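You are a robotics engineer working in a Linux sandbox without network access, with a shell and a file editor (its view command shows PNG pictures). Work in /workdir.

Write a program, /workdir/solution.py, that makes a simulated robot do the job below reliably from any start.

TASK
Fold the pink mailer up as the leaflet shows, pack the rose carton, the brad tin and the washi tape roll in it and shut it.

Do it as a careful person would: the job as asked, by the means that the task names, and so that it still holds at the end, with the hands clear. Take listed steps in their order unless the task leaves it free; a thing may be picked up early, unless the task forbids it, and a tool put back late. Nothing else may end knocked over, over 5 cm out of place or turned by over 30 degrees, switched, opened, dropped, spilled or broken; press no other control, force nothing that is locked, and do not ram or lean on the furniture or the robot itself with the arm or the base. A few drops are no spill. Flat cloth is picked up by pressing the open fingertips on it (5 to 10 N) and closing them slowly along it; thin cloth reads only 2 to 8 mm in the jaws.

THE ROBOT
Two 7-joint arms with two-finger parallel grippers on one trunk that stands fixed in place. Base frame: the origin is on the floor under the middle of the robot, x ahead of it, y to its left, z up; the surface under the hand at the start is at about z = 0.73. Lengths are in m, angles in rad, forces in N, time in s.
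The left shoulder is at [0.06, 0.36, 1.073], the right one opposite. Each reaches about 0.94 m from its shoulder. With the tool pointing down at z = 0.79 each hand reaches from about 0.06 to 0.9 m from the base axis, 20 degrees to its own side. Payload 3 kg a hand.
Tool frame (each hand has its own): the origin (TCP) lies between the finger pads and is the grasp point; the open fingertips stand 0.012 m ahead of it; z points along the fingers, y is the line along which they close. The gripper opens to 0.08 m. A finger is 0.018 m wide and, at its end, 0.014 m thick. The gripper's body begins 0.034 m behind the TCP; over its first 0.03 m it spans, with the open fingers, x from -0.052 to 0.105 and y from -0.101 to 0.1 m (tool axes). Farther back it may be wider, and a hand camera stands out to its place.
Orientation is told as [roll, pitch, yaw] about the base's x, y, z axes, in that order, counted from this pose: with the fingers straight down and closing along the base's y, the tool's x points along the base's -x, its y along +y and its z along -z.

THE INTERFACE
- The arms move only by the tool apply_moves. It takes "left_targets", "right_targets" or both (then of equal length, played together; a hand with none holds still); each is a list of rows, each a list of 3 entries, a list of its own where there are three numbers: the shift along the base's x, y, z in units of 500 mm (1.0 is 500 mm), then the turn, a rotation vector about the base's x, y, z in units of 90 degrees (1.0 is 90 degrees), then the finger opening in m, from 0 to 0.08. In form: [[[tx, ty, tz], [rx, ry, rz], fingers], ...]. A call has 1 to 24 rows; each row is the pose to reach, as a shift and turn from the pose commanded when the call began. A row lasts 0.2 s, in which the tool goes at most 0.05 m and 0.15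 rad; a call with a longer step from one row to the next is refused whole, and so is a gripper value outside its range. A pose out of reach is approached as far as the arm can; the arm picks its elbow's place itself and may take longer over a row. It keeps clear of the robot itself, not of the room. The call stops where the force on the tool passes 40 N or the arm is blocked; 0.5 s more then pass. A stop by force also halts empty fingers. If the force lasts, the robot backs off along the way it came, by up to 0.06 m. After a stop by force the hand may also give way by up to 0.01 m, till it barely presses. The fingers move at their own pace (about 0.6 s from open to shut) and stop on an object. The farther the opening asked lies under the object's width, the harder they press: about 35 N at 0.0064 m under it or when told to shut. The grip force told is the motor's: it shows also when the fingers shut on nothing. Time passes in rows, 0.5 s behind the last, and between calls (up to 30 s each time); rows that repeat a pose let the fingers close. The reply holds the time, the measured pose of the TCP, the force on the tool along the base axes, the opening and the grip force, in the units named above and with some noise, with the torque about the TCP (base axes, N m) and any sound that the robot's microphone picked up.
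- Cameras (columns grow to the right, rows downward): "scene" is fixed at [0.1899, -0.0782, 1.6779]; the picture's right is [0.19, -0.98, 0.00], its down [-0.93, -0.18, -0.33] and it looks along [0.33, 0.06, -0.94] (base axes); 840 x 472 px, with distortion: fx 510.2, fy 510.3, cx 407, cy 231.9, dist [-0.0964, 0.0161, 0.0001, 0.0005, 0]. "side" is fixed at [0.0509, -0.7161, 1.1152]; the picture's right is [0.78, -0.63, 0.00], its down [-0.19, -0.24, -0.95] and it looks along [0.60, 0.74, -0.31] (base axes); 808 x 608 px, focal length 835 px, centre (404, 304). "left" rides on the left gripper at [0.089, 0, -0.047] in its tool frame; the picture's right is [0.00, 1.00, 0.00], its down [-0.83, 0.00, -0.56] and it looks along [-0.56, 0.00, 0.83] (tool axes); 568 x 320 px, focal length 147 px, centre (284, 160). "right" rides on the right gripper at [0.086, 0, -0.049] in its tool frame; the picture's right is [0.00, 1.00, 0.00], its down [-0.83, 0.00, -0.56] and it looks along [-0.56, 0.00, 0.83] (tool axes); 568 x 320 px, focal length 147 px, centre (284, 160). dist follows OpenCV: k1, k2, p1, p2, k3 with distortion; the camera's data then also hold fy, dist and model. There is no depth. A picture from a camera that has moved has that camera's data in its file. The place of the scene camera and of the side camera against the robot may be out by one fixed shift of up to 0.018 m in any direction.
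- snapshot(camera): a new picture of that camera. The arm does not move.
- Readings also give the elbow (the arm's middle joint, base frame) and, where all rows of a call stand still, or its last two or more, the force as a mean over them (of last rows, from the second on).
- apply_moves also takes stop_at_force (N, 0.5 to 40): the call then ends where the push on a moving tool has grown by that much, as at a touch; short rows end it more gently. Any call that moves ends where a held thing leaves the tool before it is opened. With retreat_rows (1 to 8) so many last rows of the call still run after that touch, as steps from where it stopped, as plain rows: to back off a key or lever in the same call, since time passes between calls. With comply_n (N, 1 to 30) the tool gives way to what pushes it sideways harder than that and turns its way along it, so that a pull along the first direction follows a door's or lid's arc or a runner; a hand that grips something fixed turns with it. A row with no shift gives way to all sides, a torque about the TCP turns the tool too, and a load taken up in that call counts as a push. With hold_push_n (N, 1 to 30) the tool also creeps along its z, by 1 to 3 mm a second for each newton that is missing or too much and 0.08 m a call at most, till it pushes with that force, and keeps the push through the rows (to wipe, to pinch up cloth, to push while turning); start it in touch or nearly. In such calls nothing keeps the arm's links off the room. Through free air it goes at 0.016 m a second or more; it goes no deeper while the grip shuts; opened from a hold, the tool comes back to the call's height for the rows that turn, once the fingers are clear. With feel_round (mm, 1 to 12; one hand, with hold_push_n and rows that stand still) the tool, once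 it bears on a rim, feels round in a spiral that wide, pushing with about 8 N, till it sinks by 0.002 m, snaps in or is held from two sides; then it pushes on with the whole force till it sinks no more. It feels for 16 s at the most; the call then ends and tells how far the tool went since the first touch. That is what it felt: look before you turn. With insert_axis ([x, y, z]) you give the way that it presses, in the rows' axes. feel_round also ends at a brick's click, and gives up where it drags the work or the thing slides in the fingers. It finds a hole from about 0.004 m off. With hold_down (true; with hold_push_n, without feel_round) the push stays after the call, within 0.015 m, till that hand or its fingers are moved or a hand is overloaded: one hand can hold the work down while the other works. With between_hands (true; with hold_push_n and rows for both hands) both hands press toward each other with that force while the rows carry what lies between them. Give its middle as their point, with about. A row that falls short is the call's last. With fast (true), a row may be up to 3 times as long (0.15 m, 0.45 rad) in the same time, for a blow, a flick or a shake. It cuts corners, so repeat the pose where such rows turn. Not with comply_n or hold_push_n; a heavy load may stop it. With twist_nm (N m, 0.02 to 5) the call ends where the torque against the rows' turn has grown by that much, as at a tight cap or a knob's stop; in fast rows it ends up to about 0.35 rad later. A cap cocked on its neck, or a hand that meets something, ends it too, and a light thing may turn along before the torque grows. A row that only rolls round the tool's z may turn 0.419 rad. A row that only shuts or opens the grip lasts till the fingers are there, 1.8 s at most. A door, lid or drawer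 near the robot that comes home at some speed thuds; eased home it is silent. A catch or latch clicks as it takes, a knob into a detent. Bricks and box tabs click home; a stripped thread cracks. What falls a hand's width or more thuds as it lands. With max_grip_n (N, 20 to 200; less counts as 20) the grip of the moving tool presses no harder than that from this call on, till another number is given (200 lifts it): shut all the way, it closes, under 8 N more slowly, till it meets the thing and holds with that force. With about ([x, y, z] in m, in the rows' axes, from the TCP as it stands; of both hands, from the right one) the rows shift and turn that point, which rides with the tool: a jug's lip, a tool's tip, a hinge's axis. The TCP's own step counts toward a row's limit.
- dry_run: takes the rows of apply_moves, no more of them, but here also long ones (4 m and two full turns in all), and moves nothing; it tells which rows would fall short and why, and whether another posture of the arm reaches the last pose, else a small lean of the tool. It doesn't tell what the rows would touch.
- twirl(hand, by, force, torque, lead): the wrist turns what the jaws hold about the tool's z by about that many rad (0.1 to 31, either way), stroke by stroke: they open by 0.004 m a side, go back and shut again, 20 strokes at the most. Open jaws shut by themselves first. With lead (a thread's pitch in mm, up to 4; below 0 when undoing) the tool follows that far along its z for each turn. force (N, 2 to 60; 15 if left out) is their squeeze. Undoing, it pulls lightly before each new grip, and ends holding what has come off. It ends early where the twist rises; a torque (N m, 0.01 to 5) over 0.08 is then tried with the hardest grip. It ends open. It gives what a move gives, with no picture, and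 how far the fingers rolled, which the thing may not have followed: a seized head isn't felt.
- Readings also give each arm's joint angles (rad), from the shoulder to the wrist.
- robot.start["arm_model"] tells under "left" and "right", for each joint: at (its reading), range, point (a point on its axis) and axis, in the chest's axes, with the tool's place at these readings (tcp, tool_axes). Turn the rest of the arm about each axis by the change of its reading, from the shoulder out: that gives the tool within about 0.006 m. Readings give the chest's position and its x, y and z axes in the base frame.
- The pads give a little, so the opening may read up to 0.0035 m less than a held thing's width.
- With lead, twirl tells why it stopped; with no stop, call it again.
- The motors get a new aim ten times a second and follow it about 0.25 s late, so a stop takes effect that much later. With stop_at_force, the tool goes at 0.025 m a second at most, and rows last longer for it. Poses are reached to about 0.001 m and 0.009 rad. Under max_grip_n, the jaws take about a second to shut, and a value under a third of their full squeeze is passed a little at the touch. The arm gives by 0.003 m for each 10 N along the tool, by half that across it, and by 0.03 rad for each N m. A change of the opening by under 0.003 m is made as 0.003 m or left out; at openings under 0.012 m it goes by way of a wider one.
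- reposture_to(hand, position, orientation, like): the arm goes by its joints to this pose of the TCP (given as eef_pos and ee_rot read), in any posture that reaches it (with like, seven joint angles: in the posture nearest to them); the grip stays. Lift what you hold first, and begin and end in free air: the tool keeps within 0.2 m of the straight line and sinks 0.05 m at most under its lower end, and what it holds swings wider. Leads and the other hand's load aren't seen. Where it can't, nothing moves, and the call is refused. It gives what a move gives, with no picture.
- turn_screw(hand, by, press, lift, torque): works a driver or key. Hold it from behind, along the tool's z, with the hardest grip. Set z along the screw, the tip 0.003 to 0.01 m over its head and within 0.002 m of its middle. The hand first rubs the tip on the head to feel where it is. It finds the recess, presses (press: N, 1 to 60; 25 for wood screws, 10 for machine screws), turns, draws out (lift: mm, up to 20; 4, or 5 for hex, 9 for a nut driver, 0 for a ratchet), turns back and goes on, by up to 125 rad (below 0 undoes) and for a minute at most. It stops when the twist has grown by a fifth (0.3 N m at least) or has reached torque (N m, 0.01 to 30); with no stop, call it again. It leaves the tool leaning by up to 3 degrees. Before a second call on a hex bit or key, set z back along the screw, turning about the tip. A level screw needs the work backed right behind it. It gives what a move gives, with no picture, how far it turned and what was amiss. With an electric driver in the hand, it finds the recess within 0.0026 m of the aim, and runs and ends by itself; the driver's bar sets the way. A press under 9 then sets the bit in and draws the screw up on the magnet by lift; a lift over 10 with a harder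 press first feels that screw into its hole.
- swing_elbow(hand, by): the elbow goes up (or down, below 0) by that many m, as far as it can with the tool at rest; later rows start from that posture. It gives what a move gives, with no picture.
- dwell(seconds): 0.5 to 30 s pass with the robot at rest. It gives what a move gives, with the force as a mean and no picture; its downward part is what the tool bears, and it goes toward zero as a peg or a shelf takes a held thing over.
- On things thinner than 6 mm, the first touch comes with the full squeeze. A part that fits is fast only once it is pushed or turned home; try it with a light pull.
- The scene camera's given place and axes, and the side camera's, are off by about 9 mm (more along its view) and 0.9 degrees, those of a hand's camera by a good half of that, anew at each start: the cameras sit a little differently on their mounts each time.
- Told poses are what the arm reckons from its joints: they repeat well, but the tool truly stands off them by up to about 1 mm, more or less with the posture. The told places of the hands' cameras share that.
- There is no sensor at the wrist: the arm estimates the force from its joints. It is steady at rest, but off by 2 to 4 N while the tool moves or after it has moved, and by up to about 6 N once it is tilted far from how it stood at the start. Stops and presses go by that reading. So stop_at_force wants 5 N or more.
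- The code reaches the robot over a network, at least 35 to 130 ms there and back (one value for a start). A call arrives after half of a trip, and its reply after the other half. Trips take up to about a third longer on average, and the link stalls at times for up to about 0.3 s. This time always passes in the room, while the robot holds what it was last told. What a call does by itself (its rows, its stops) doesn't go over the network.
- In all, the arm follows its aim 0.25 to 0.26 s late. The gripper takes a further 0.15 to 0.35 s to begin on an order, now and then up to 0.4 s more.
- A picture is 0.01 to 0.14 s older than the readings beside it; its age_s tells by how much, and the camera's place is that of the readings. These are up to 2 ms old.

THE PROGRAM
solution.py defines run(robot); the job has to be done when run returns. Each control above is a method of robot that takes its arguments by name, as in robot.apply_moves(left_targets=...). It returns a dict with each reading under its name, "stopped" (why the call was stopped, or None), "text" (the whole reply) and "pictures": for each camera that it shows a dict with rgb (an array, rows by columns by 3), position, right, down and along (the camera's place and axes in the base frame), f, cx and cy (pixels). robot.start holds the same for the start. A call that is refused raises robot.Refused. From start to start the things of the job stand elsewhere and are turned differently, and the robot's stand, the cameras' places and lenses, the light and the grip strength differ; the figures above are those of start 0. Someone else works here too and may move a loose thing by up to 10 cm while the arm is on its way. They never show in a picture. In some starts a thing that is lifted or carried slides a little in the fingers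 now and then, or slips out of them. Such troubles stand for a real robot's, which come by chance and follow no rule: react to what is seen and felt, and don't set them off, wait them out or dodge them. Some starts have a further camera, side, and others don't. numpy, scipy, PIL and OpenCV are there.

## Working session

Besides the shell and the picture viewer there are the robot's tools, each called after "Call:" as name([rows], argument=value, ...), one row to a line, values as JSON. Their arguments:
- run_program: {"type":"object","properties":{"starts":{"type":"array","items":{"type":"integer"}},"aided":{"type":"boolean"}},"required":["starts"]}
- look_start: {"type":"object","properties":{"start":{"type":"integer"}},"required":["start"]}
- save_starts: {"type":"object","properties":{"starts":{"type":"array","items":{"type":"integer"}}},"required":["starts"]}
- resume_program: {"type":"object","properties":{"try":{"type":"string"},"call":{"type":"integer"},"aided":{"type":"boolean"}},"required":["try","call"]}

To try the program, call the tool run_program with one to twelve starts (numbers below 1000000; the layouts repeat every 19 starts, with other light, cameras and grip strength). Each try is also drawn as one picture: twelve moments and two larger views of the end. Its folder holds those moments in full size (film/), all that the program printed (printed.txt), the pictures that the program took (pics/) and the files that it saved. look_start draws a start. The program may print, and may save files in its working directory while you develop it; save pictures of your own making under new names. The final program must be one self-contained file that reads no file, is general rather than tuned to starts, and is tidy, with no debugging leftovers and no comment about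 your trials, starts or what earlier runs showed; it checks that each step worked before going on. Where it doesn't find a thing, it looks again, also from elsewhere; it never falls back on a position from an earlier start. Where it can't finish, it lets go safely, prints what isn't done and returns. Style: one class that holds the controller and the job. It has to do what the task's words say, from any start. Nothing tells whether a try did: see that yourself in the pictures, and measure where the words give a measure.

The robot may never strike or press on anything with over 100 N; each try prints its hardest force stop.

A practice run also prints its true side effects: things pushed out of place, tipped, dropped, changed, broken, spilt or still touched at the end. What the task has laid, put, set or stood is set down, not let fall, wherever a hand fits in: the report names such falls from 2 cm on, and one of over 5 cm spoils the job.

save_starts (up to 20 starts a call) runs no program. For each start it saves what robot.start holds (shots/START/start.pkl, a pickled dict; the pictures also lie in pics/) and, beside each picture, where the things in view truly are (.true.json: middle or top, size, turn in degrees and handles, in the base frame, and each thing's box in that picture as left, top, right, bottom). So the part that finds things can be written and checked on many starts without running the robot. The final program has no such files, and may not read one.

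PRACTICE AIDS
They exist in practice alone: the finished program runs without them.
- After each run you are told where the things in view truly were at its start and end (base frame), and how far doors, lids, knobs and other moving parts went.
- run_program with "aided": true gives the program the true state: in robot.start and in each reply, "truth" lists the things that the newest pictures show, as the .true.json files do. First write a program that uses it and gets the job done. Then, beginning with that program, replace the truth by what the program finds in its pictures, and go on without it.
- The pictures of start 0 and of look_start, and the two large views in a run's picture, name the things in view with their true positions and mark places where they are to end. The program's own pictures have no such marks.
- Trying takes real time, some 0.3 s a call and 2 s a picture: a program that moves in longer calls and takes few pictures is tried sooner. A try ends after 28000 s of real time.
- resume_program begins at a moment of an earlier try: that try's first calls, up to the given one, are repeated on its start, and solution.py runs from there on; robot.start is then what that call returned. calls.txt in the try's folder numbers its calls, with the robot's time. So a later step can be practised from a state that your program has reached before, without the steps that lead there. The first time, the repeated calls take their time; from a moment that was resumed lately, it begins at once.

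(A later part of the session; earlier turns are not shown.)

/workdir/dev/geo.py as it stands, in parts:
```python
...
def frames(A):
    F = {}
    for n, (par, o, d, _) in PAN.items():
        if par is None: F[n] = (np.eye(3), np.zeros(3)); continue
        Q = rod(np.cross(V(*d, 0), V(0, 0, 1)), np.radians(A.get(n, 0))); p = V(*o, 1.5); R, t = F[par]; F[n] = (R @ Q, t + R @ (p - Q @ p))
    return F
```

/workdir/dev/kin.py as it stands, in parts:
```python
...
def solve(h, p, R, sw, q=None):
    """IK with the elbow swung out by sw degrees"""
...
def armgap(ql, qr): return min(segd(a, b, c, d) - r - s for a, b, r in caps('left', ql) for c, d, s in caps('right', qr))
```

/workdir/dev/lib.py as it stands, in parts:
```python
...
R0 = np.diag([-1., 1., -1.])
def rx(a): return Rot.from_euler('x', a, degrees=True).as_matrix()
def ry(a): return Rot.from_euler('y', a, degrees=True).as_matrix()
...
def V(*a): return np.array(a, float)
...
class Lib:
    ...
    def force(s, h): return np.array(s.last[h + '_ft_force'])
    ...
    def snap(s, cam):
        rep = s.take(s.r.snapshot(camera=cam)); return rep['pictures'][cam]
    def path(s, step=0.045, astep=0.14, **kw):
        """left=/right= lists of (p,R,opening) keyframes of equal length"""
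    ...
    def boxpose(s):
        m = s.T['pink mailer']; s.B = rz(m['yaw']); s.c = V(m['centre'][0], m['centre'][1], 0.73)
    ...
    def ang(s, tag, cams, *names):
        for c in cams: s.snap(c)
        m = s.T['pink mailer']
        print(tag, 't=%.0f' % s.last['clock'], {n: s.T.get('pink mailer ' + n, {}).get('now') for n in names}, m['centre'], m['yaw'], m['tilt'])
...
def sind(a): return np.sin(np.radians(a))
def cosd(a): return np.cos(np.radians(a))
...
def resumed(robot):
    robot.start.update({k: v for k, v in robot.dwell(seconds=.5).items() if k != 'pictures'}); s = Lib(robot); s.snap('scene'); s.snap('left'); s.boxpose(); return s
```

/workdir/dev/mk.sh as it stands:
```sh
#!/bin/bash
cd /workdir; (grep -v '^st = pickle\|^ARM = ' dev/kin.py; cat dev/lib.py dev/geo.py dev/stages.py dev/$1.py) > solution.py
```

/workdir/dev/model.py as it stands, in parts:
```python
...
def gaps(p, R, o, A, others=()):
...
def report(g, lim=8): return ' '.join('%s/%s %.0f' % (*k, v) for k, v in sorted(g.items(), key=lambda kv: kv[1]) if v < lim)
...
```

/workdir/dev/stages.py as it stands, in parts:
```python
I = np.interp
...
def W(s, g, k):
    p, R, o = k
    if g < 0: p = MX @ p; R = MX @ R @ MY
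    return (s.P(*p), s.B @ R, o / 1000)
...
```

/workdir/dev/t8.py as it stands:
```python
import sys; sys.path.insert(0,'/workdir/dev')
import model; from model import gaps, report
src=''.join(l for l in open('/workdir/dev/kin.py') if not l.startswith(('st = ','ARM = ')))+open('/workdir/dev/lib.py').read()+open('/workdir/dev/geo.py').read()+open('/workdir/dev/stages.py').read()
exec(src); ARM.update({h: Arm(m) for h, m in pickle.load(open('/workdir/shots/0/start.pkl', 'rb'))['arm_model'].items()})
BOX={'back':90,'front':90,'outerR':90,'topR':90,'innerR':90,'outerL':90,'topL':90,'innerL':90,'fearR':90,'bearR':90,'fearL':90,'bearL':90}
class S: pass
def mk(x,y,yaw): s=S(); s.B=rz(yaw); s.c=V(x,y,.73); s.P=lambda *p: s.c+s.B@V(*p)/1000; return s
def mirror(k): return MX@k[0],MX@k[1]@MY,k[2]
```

```bash
cd /workdir
cat > dev/shut.py <<'E'
def lidk(l, k):
    Rl, t = frames({'back': 90.5, 'lid': l - .5})['lid']; return Rl @ (k[0] + V(0, 104.4, 1.5)) + t, Rl @ k[1], k[2]
def side_R(t): return np.c_[V(cosd(t), -sind(t), 0), V(0, 0, 1), V(-sind(t), -cosd(t), 0)]
def wing_pinch(e, o, back=0):
    Q = ry(-e); R = side_R(66); return V(72, 0, 0) + Q @ (V(31, 62, 0) - back * R[:, 2]), Q @ R, o
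def wing_push(x, h, o): R = side_R(66); return V(x, 62, h) - R @ V(-8.7, o / 2, 11.7), R, o
def wing_edge(e, out=0): return wing_push(73.5 + 42 * cosd(e) + out, 42 * sind(e) - I(e, [47, 90], [5, 10]), 46)
def tuck_pinch(e, o, back=0):
    Q = rx(e); R = side_R(0); return V(20, 99.6, 0) + Q @ V(0, 38 + back, 0), Q @ R, o
def tuck_push(d, h, o): R = side_R(0); return V(20, d, h) - R @ V(0, o / 2, 12), R, o
def tuck_edge(e, out=0): return tuck_push(101 + 46 * cosd(e) + out, 46 * sind(e) - I(e, [47, 90], [6, 9]), 50)
def flaps(s):
    N = ('lid', 'tuck flap', 'left lid wing', 'right lid wing'); s.snap('scene'); s.boxpose(); l0 = s.T['pink mailer lid']['now']
    def Lk(l, k): return W(s, -1, lidk(l, k))
    def Rk(l, k): return W(s, 1, lidk(l, k))
    def log(t, *c): s.ang(t, ['scene', *c], *N); print('    ', np.round(s.force('left')), np.round(s.force('right')), s.last['left_opening'], s.last['right_opening'])
    def post(h, k): s.post(h, k[0], k[1], 45, k[2])
    post('left', Lk(l0, wing_pinch(0, 50, 70))); s.path(left=[Lk(l0, wing_pinch(0, 50))], step=.02); s.snap('left')
    hold = wing_pinch(0, 0); s.path(left=[Lk(l0, wing_pinch(0, o)) for o in (35, 22, 12, 0, 0, 0)] + [Lk(-15, hold)]); log('held')
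    post('right', Rk(-15, tuck_pinch(0, 40, 60))); s.path(right=[Rk(-15, tuck_pinch(0, o)) for o in (40, 25, 12, 0, 0, 0)], step=.02)
    E = list(np.linspace(0, 72, 10)[1:]) + [60, 47, 34]; Ls = [I(e, [0, 72], [-15, -40]) for e in E]
    s.path(left=[Lk(l, hold) for l in Ls], right=[Rk(l, tuck_pinch(e, 0)) for l, e in zip(Ls, E)]); l = Ls[-1]
    s.path(right=[Rk(l, tuck_pinch(34, o)) for o in (15, 25, 25)] + [Rk(l, tuck_pinch(34, 25, 32))], step=.02); log('tuck creased', 'right')
    s.path(left=[Lk(-15, hold)], right=[Rk(-15, tuck_edge(33, 25))], step=.02); l = -15; s.path(right=[Rk(l, tuck_edge(33, 3))], step=.008); log('edge', 'right')
    s.path(right=[Rk(l, tuck_edge(e)) for e in np.linspace(33, 92, 10)]); log('tuck 92')
    s.path(right=[Rk(l, tuck_push(*x)) for x in ((88, 34, 42), (78, 29, 35), (70, 20, 24), (68, 12, 15), (68, 4.5, 6), (68, 4.5, 0), (68, 4.5, 0), (68, 4.5, 0))][:5] + [Rk(l, (tuck_push(68, 5, 6.5)[0], side_R(0), 0))] * 3, step=.005); log('tuck flat')
    s.path(right=[Rk(l, tuck_push(68, o - 2, o)) for o in (14, 26, 40, 56)] + [Rk(l, tuck_push(135, 54, 56))], step=.015); log('tuck rest', 'right')
    l = -35; p, R, o = Rk(l, wing_pinch(0, 40, 70)); s.path(right=[(s.cmd['right'][0] + s.B @ V(.1, 0, 0), None, None)]); s.path(left=[Lk(l, hold)]); post('right', (p, R, o))
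    def wing(h, K):
        s.path(**{h: [K(l, wing_pinch(e, 0)) for e in list(np.linspace(0, 75, 10)[1:]) + [62, 49, 36]] + [K(l, wing_pinch(36, o)) for o in (15, 25, 25)] + [K(l, wing_pinch(36, 25, 36))]}, step=.02); log('wing creased', h)
        s.path(**{h: [K(l, wing_edge(35, 22))]}, step=.02); s.path(**{h: [K(l, wing_edge(35, 3))]}, step=.008); s.snap(h)
        s.path(**{h: [K(l, wing_edge(e)) for e in np.linspace(35, 94, 10)]}); log('wing 94')
        s.path(**{h: [K(l, wing_push(*x)) for x in ((62, 30, 40), (54, 26, 32), (46, 20, 24), (42, 14, 17), (42, 10.5, 12), (42, 10.5, 12))]}, step=.005); log('wing flat')
    s.path(right=[Rk(l, wing_pinch(0, o)) for o in (40, 25, 12, 0, 0, 0)], step=.02); wing('right', Rk); wing('left', Lk)
    def both(ks, **kw): s.path(left=[Lk(*k) for k in ks], right=[Rk(*k) for k in ks], **kw)
    k = wing_push(42, 10.5, 12); both([(a, k) for a in np.linspace(l, 45, 16)[1:]]); log('45'); both([(a, k) for a in np.linspace(45, 15, 6)[1:]])
    both([(15, wing_push(42, o - 3, o)) for o in (20, 30, 42, 56)] + [(15, wing_push(100, 53, 56))], step=.012); log('rest', 'left', 'right')
    s.path(left=[(s.cmd['left'][0] + s.B @ V(-.06, 0, .05), None, None)], right=[(s.cmd['right'][0] + s.B @ V(.06, 0, .05), None, None)])
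def shut(s):
    N = ('lid', 'tuck flap', 'left lid wing', 'right lid wing'); s.snap('scene'); s.boxpose(); l0 = s.T['pink mailer lid']['now']
    def log(t, *c): s.ang(t, ['scene', *c], *N); print('    ', np.round(s.force('left')), np.round(s.force('right')), s.last['right_eef_pos'][2])
    R = ry(70) @ R0; p, Q, o = W(s, -1, (V(150, 0, 130), R, 50)); s.post('left', p, Q, 40, o)
    def pin(z): return W(s, -1, (V(80.5, 0, z) - R @ V(-8.7, 0, 11.7), R, 50))
    s.path(left=[pin(75)], step=.03); s.path(left=[pin(58)], step=.005); f0 = s.force('left')
    for d in range(0, 9):
        s.path(left=[pin(56 - d)]); f = s.force('left') - f0
        if f[2] > 16: break
    log('pin %d' % d)
    def k(l, o, rel=-40, d=67.6, off=0):
        R = rx(rel) @ side_R(0); return W(s, 1, lidk(l, (V(-10, d, -1.5 - off) - R @ V(0, -o / 2, 12), R, o)))
    p, Q, o = k(l0, 60, d=130, off=12); s.post('right', p, Q, 45, o); s.path(right=[k(l0, 60, off=10)], step=.02); s.snap('right')
    s.path(right=[k(l, 52) for l in np.linspace(l0, 52, 10)]); log('52', 'right', 'left')
    s.path(right=[k(52, 44), k(53, 39), k(54, 35), k(55, 35)]); log('tucked', 'left'); s.path(right=[k(l, 35) for l in np.linspace(55, 68, 6)[1:]]); log('68', 'left')
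    s.path(right=[k(68, 45, -48), k(68, 52, -58), k(69, 52, -68)] + [k(l, 52, -l, I(l, [69, 85], [67.6, 86])) for l in np.linspace(69, 86, 7)[1:]]); log('86', 'left'); f0 = s.force('right')
    for d in range(0, 16, 2):
        p, Q, o = k(88, 52, -88, 86); rep = s.path(right=[(p - V(0, 0, d / 1000), Q, o)]); f = s.force('right') - f0; print(d, np.round(f), 'click' in rep['text'])
        if f[2] > 22: break
    log('pressed'); s.path(right=[(p + V(0, 0, .01), Q, o)], step=.004); s.path(right=[(p + V(0, 0, .12), Q, o)]); s.path(left=[pin(62)], step=.004); s.path(left=[(pin(130)[0] + s.B @ V(-.05, 0, 0), None, None)]); log('end', 'left', 'right')
E
sed -i 's#dev/stages.py dev/\$1.py#dev/stages.py dev/shut.py dev/$1.py#' dev/mk.sh; sed -i "s#open('/workdir/dev/stages.py').read()#open('/workdir/dev/stages.py').read()+open('/workdir/dev/shut.py').read()#" dev/t8.py
cat > dev/e25.py <<'E'
def run(robot):
    s = resumed(robot); flaps(s); shut(s)
E
cat > /tmp/a.py <<'E'
exec(open('/workdir/dev/t8.py').read())
s=mk(.49,-.06,-90); print(np.linalg.det(side_R(30)))
def chk(tag,l,t,eL,eR,kl,kr,raw=False):
    A=dict(BOX,back=90.5,lid=l-.5,wingR=eR,wingL=eL,tuck=t)
    if not raw: kl=lidk(l,kl); kr=lidk(l,kr)
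    q=[solve(h,*W(s,g,k)[:2],45)[0] for h,g,k in (('left',-1,kl),('right',1,kr))]
    print(tag,'L:',report(gaps(*mirror(kl),A),14),'| R:', report(gaps(*kr,A,[mirror(kl)]),14),'\n     ', q[0].round(2), q[1].round(2), round(armgap(*q),3))
H=wing_pinch(0,3)
chk('tp0',-15,0,0,0,H,tuck_pinch(0,3)); chk('tp72',-40,72,0,0,H,tuck_pinch(72,3)); chk('te',-15,33,0,0,H,tuck_edge(33)); chk('te92',-15,92,0,0,H,tuck_edge(92)); chk('tf',-15,172,0,0,H,tuck_push(68,5,6.5))
chk('wp',-35,99,0,0,H,wing_pinch(0,3)); chk('wp75',-35,99,0,75,H,wing_pinch(75,3)); chk('we',-35,99,0,94,H,wing_edge(94)); chk('wi',-35,99,0,135,H,wing_push(46,20,24)); C=wing_push(42,10.5,12)
chk('wf',-35,99,75,163,wing_pinch(75,3),C)
for l in (-35,0,20,45): chk('c%d'%l,l,99,163,163,C,C)
chk('open',15,99,93,93,wing_push(42,53,56),wing_push(42,53,56))
R=ry(70)@R0; pin=(V(80.5,0,56)-R@V(-8.7,0,11.7),R,50)
def k(l, o, rel=-40, d=67.6, off=0):
    R = rx(rel) @ side_R(0); return lidk(l, (V(-10, d, -1.5 - off) - R @ V(0, -o / 2, 12), R, o))
chk('s15',15,99,93,93,pin,k(15,52),True); chk('s55',55,113,93,93,pin,k(55,35),True); chk('s68',68,113,93,93,pin,k(68,35),True); chk('s88',88,97,93,93,pin,k(88,52,-88,86),True)
E
python3 /tmp/a.py; dev/mk.sh e25
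```

```text
1.0
tp0 L: f+/wingL -0 f-/wingL -0 | R: f+/tuck -0 f-/tuck -0 
      [-0.62  0.96  1.02  2.13  0.88  0.53 -2.08] [-0.52  0.86  1.18  1.82 -0.67  1.27 -0.66] 0.168
tp72 L: f+/wingL -0 f-/wingL -0 | R: f+/tuck -0 f-/tuck 0 
      [-0.55  1.05  0.92  1.93  0.69  0.79 -1.56] [-0.69  0.84  1.26  2.21 -1.77  0.88  0.11] 0.197
te L: f+/wingL -0 f-/wingL -0 | R: f+/tuck -0 
      [-0.62  0.96  1.02  2.13  0.88  0.53 -2.08] [-0.51  0.86  1.18  1.78 -0.66  1.3  -0.68] 0.17
te92 L: f+/wingL -0 f-/wingL -0 | R: f+/tuck -0 f-/tuck 12 f-/lid 12 
      [-0.62  0.96  1.02  2.13  0.88  0.53 -2.08] [-0.54  0.87  1.18  1.9  -0.7   1.21 -0.63] 0.165
tf L: f+/wingL -0 f-/wingL -0 | R: f+/tuck -1 f-/lid -0 f-/tuck 0 f+/lid 3 body/lid 13 body/tuck 13 
      [-0.62  0.96  1.02  2.13  0.88  0.53 -2.08] [-0.5   0.91  1.11  1.89 -0.73  1.16 -0.62] 0.166
wp L: f-/wingL -0 f+/wingL -0 | R: f+/wingR -0 f-/wingR -0 
      [-0.57  1.03  0.94  1.98  0.71  0.74 -1.65] [-0.84  1.01  0.95  2.05  0.52  0.88 -1.62] 0.358
wp75 L: f-/wingL -0 f+/wingL -0 | R: f+/wingR -0 f-/wingR -0 f+/tuck 13 
      [-0.57  1.03  0.94  1.98  0.71  0.74 -1.65] [-0.91  0.87  1.16  2.35 -2.03  0.52  1.63] 0.274
we L: f-/wingL -0 f+/wingL -0 | R: f+/wingR -0 f-/wingR 13 f-/lid 13 
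      [-0.57  1.03  0.94  1.98  0.71  0.74 -1.65] [-0.82  1.    0.96  2.08  0.56  0.84 -1.63] 0.34
wi L: f-/wingL -0 f+/wingL -0 | R: f+/wingR -4 f-/lid 2 f-/wingR 2 body/lid 10 body/wingR 10 body/tuck 13 
      [-0.57  1.03  0.94  1.98  0.71  0.74 -1.65] [-0.76  1.    0.96  2.07  0.6   0.81 -1.64] 0.316
wf L: f-/wingL -0 f+/wingL -0 f-/tuck 13 | R: f-/lid -0 f-/wingR 0 f+/wingR 0 body/lid 6 body/wingR 6 f+/lid 9 body/tuck 10 
      [-0.55  0.9   1.11  2.18 -1.94  0.63  1.73] [-0.75  1.01  0.95  2.05  0.6   0.81 -1.64] 0.23
c-35 L: f+/lid -0 f+/wingL 0 f-/wingL 0 body/lid 6 body/wingL 6 f-/lid 9 body/tuck 10 | R: f-/lid -0 f-/wingR 0 f+/wingR 0 body/lid 6 body/wingR 6 f+/lid 9 body/tuck 10 
      [-0.46  1.04  0.93  1.94  0.78  0.69 -1.66] [-0.75  1.01  0.95  2.05  0.6   0.81 -1.64] 0.265
c0 L: f+/lid -0 f+/wingL 0 f-/wingL 0 body/lid 6 body/wingL 6 f-/lid 9 body/tuck 10 | R: f-/lid -0 f-/wingR 0 f+/wingR 0 body/lid 6 body/wingR 6 f+/lid 9 body/tuck 10 
      [-0.37  1.24  0.78  1.68 -2.28 -0.58  0.75] [-0.85  0.9   1.08  2.31  0.96  0.47 -2.47] 0.265
c20 L: f+/lid -0 f+/wingL -0 f-/wingL 0 body/lid 6 body/wingL 6 f-/lid 9 body/tuck 10 | R: f-/lid -0 f-/wingR -0 f+/wingR 0 body/lid 6 body/wingR 6 f+/lid 9 body/tuck 10 
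      [-0.45  1.18  0.74  2.07 -1.51 -0.51 -0.42] [-0.72  1.18  0.75  2.04 -2.07 -0.55 -0.02] 0.265
c45 L: f+/lid -0 f+/wingL -0 f-/wingL 0 body/outerL 3 body/topL 3 body/front 5 body/lid 6 body/wingL 6 body/fearL 6 f-/lid 9 body/tuck 10 body/innerL 10 f-/topL 12 f-/innerL 12 body2/table 14 f-/outerL 14 | R: f-/lid -0 f-/wingR -0 f+/wingR 0 body/outerR 3 body/topR 3 body/front 5 body/lid 6 body/wingR 6 body/fearR 6 f+/lid 9 body/tuck 10 body/innerR 10 f+/topR 12 f+/innerR 12 body2/table 14 f+/outerR 14 
      [-0.52  0.96  1.    2.23 -4.14  0.5   2.08] [-0.87  0.91  1.05  2.41 -4.5   0.51  2.28] 0.265
open L: f+/wingL 1 f+/lid 1 body/lid 6 body/wingL 6 body/tuck 10 f-/wingL 10 | R: f-/wingR 1 f-/lid 1 body/lid 6 body/wingR 6 body/tuck 10 f+/wingR 10 
      [-0.45  1.18  0.74  2.09 -1.56 -0.5  -0.3 ] [-0.73  1.18  0.75  2.06 -2.12 -0.54  0.1 ] 0.265
s15 L: f+/topL -0 f-/topL -0 f+/outerL 1 f-/outerL 1 f-/wingL 1 f+/fearL 2 f-/bearL 2 f+/innerL 3 f-/innerL 3 f-/lid 6 f-/back 11 f+/front 11 | R: f-/lid 1 f+/tuck 6 
      [-0.56  0.97  0.97  2.24  1.42  0.47  0.27] [-0.45  0.9   1.13  1.91 -0.56  1.25 -0.62] 0.138
s55 L: f+/topL -0 f-/topL -0 f+/outerL 1 f-/outerL 1 f-/wingL 1 f-/lid 1 f+/fearL 2 f-/bearL 2 f+/wingL 2 f+/innerL 3 f-/innerL 3 f+/tuck 8 f-/back 11 f+/front 11 | R: f+/tuck -0 f-/lid 1 f+/lid 12 
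      [-0.56  0.97  0.97  2.24  1.42  0.47  0.27] [-0.6   0.85  1.21  2.35 -1.53  0.87  0.12] 0.142
s68 L: f+/topL -0 f-/topL -0 f+/outerL 1 f-/outerL 1 f+/wingL 1 f+/fearL 2 f-/bearL 2 f+/innerL 3 f-/innerL 3 f-/wingL 3 f-/lid 3 f+/tuck 4 f+/lid 10 f-/back 11 f+/front 11 | R: f+/tuck -0 f-/lid 1 f+/front 3 f+/lid 12 
      [-0.56  0.97  0.97  2.24  1.42  0.47  0.27] [-0.55  0.86  1.18  2.41 -1.89  0.94  0.43] 0.147
s88 L: f+/topL -0 f-/topL -0 f+/outerL 1 f-/outerL 1 f+/fearL 2 f-/bearL 2 f+/innerL 3 f-/innerL 3 f+/lid 6 f+/wingL 6 f-/wingL 6 f-/lid 6 f-/back 11 f+/front 11 f+/tuck 12 | R: f-/lid 0 f-/tuck 12 
      [-0.56  0.97  0.97  2.24  1.42  0.47  0.27] [-0.54  0.88  1.14  2.34 -1.25  0.83 -0.06] 0.136
```

```bash
cd /workdir; ls; ls dev; ls runs | tail -5
```

```text
dev
pics
runs
shots
solution.py
start0
v
e1.py
e10.py
e11.py
e12.py
e13.py
e14.py
e15.py
e16.py
e17.py
e18.py
e19.py
e2.py
e20.py
e21.py
e22.py
e23.py
e24.py
e25.py
e3.py
e4.py
e5.py
e6.py
e7.py
e8.py
e9.py
fit2.py
fitcoll.py
geo.py
kin.py
lib.py
mk.sh
model.py
rect.py
shut.py
stages.py
t1.py
t2.py
t3.py
t4.py
t5.py
t6.py
t7.py
t8.py
037_start13
038_start13
039_start13
040_start13
041_start13
```

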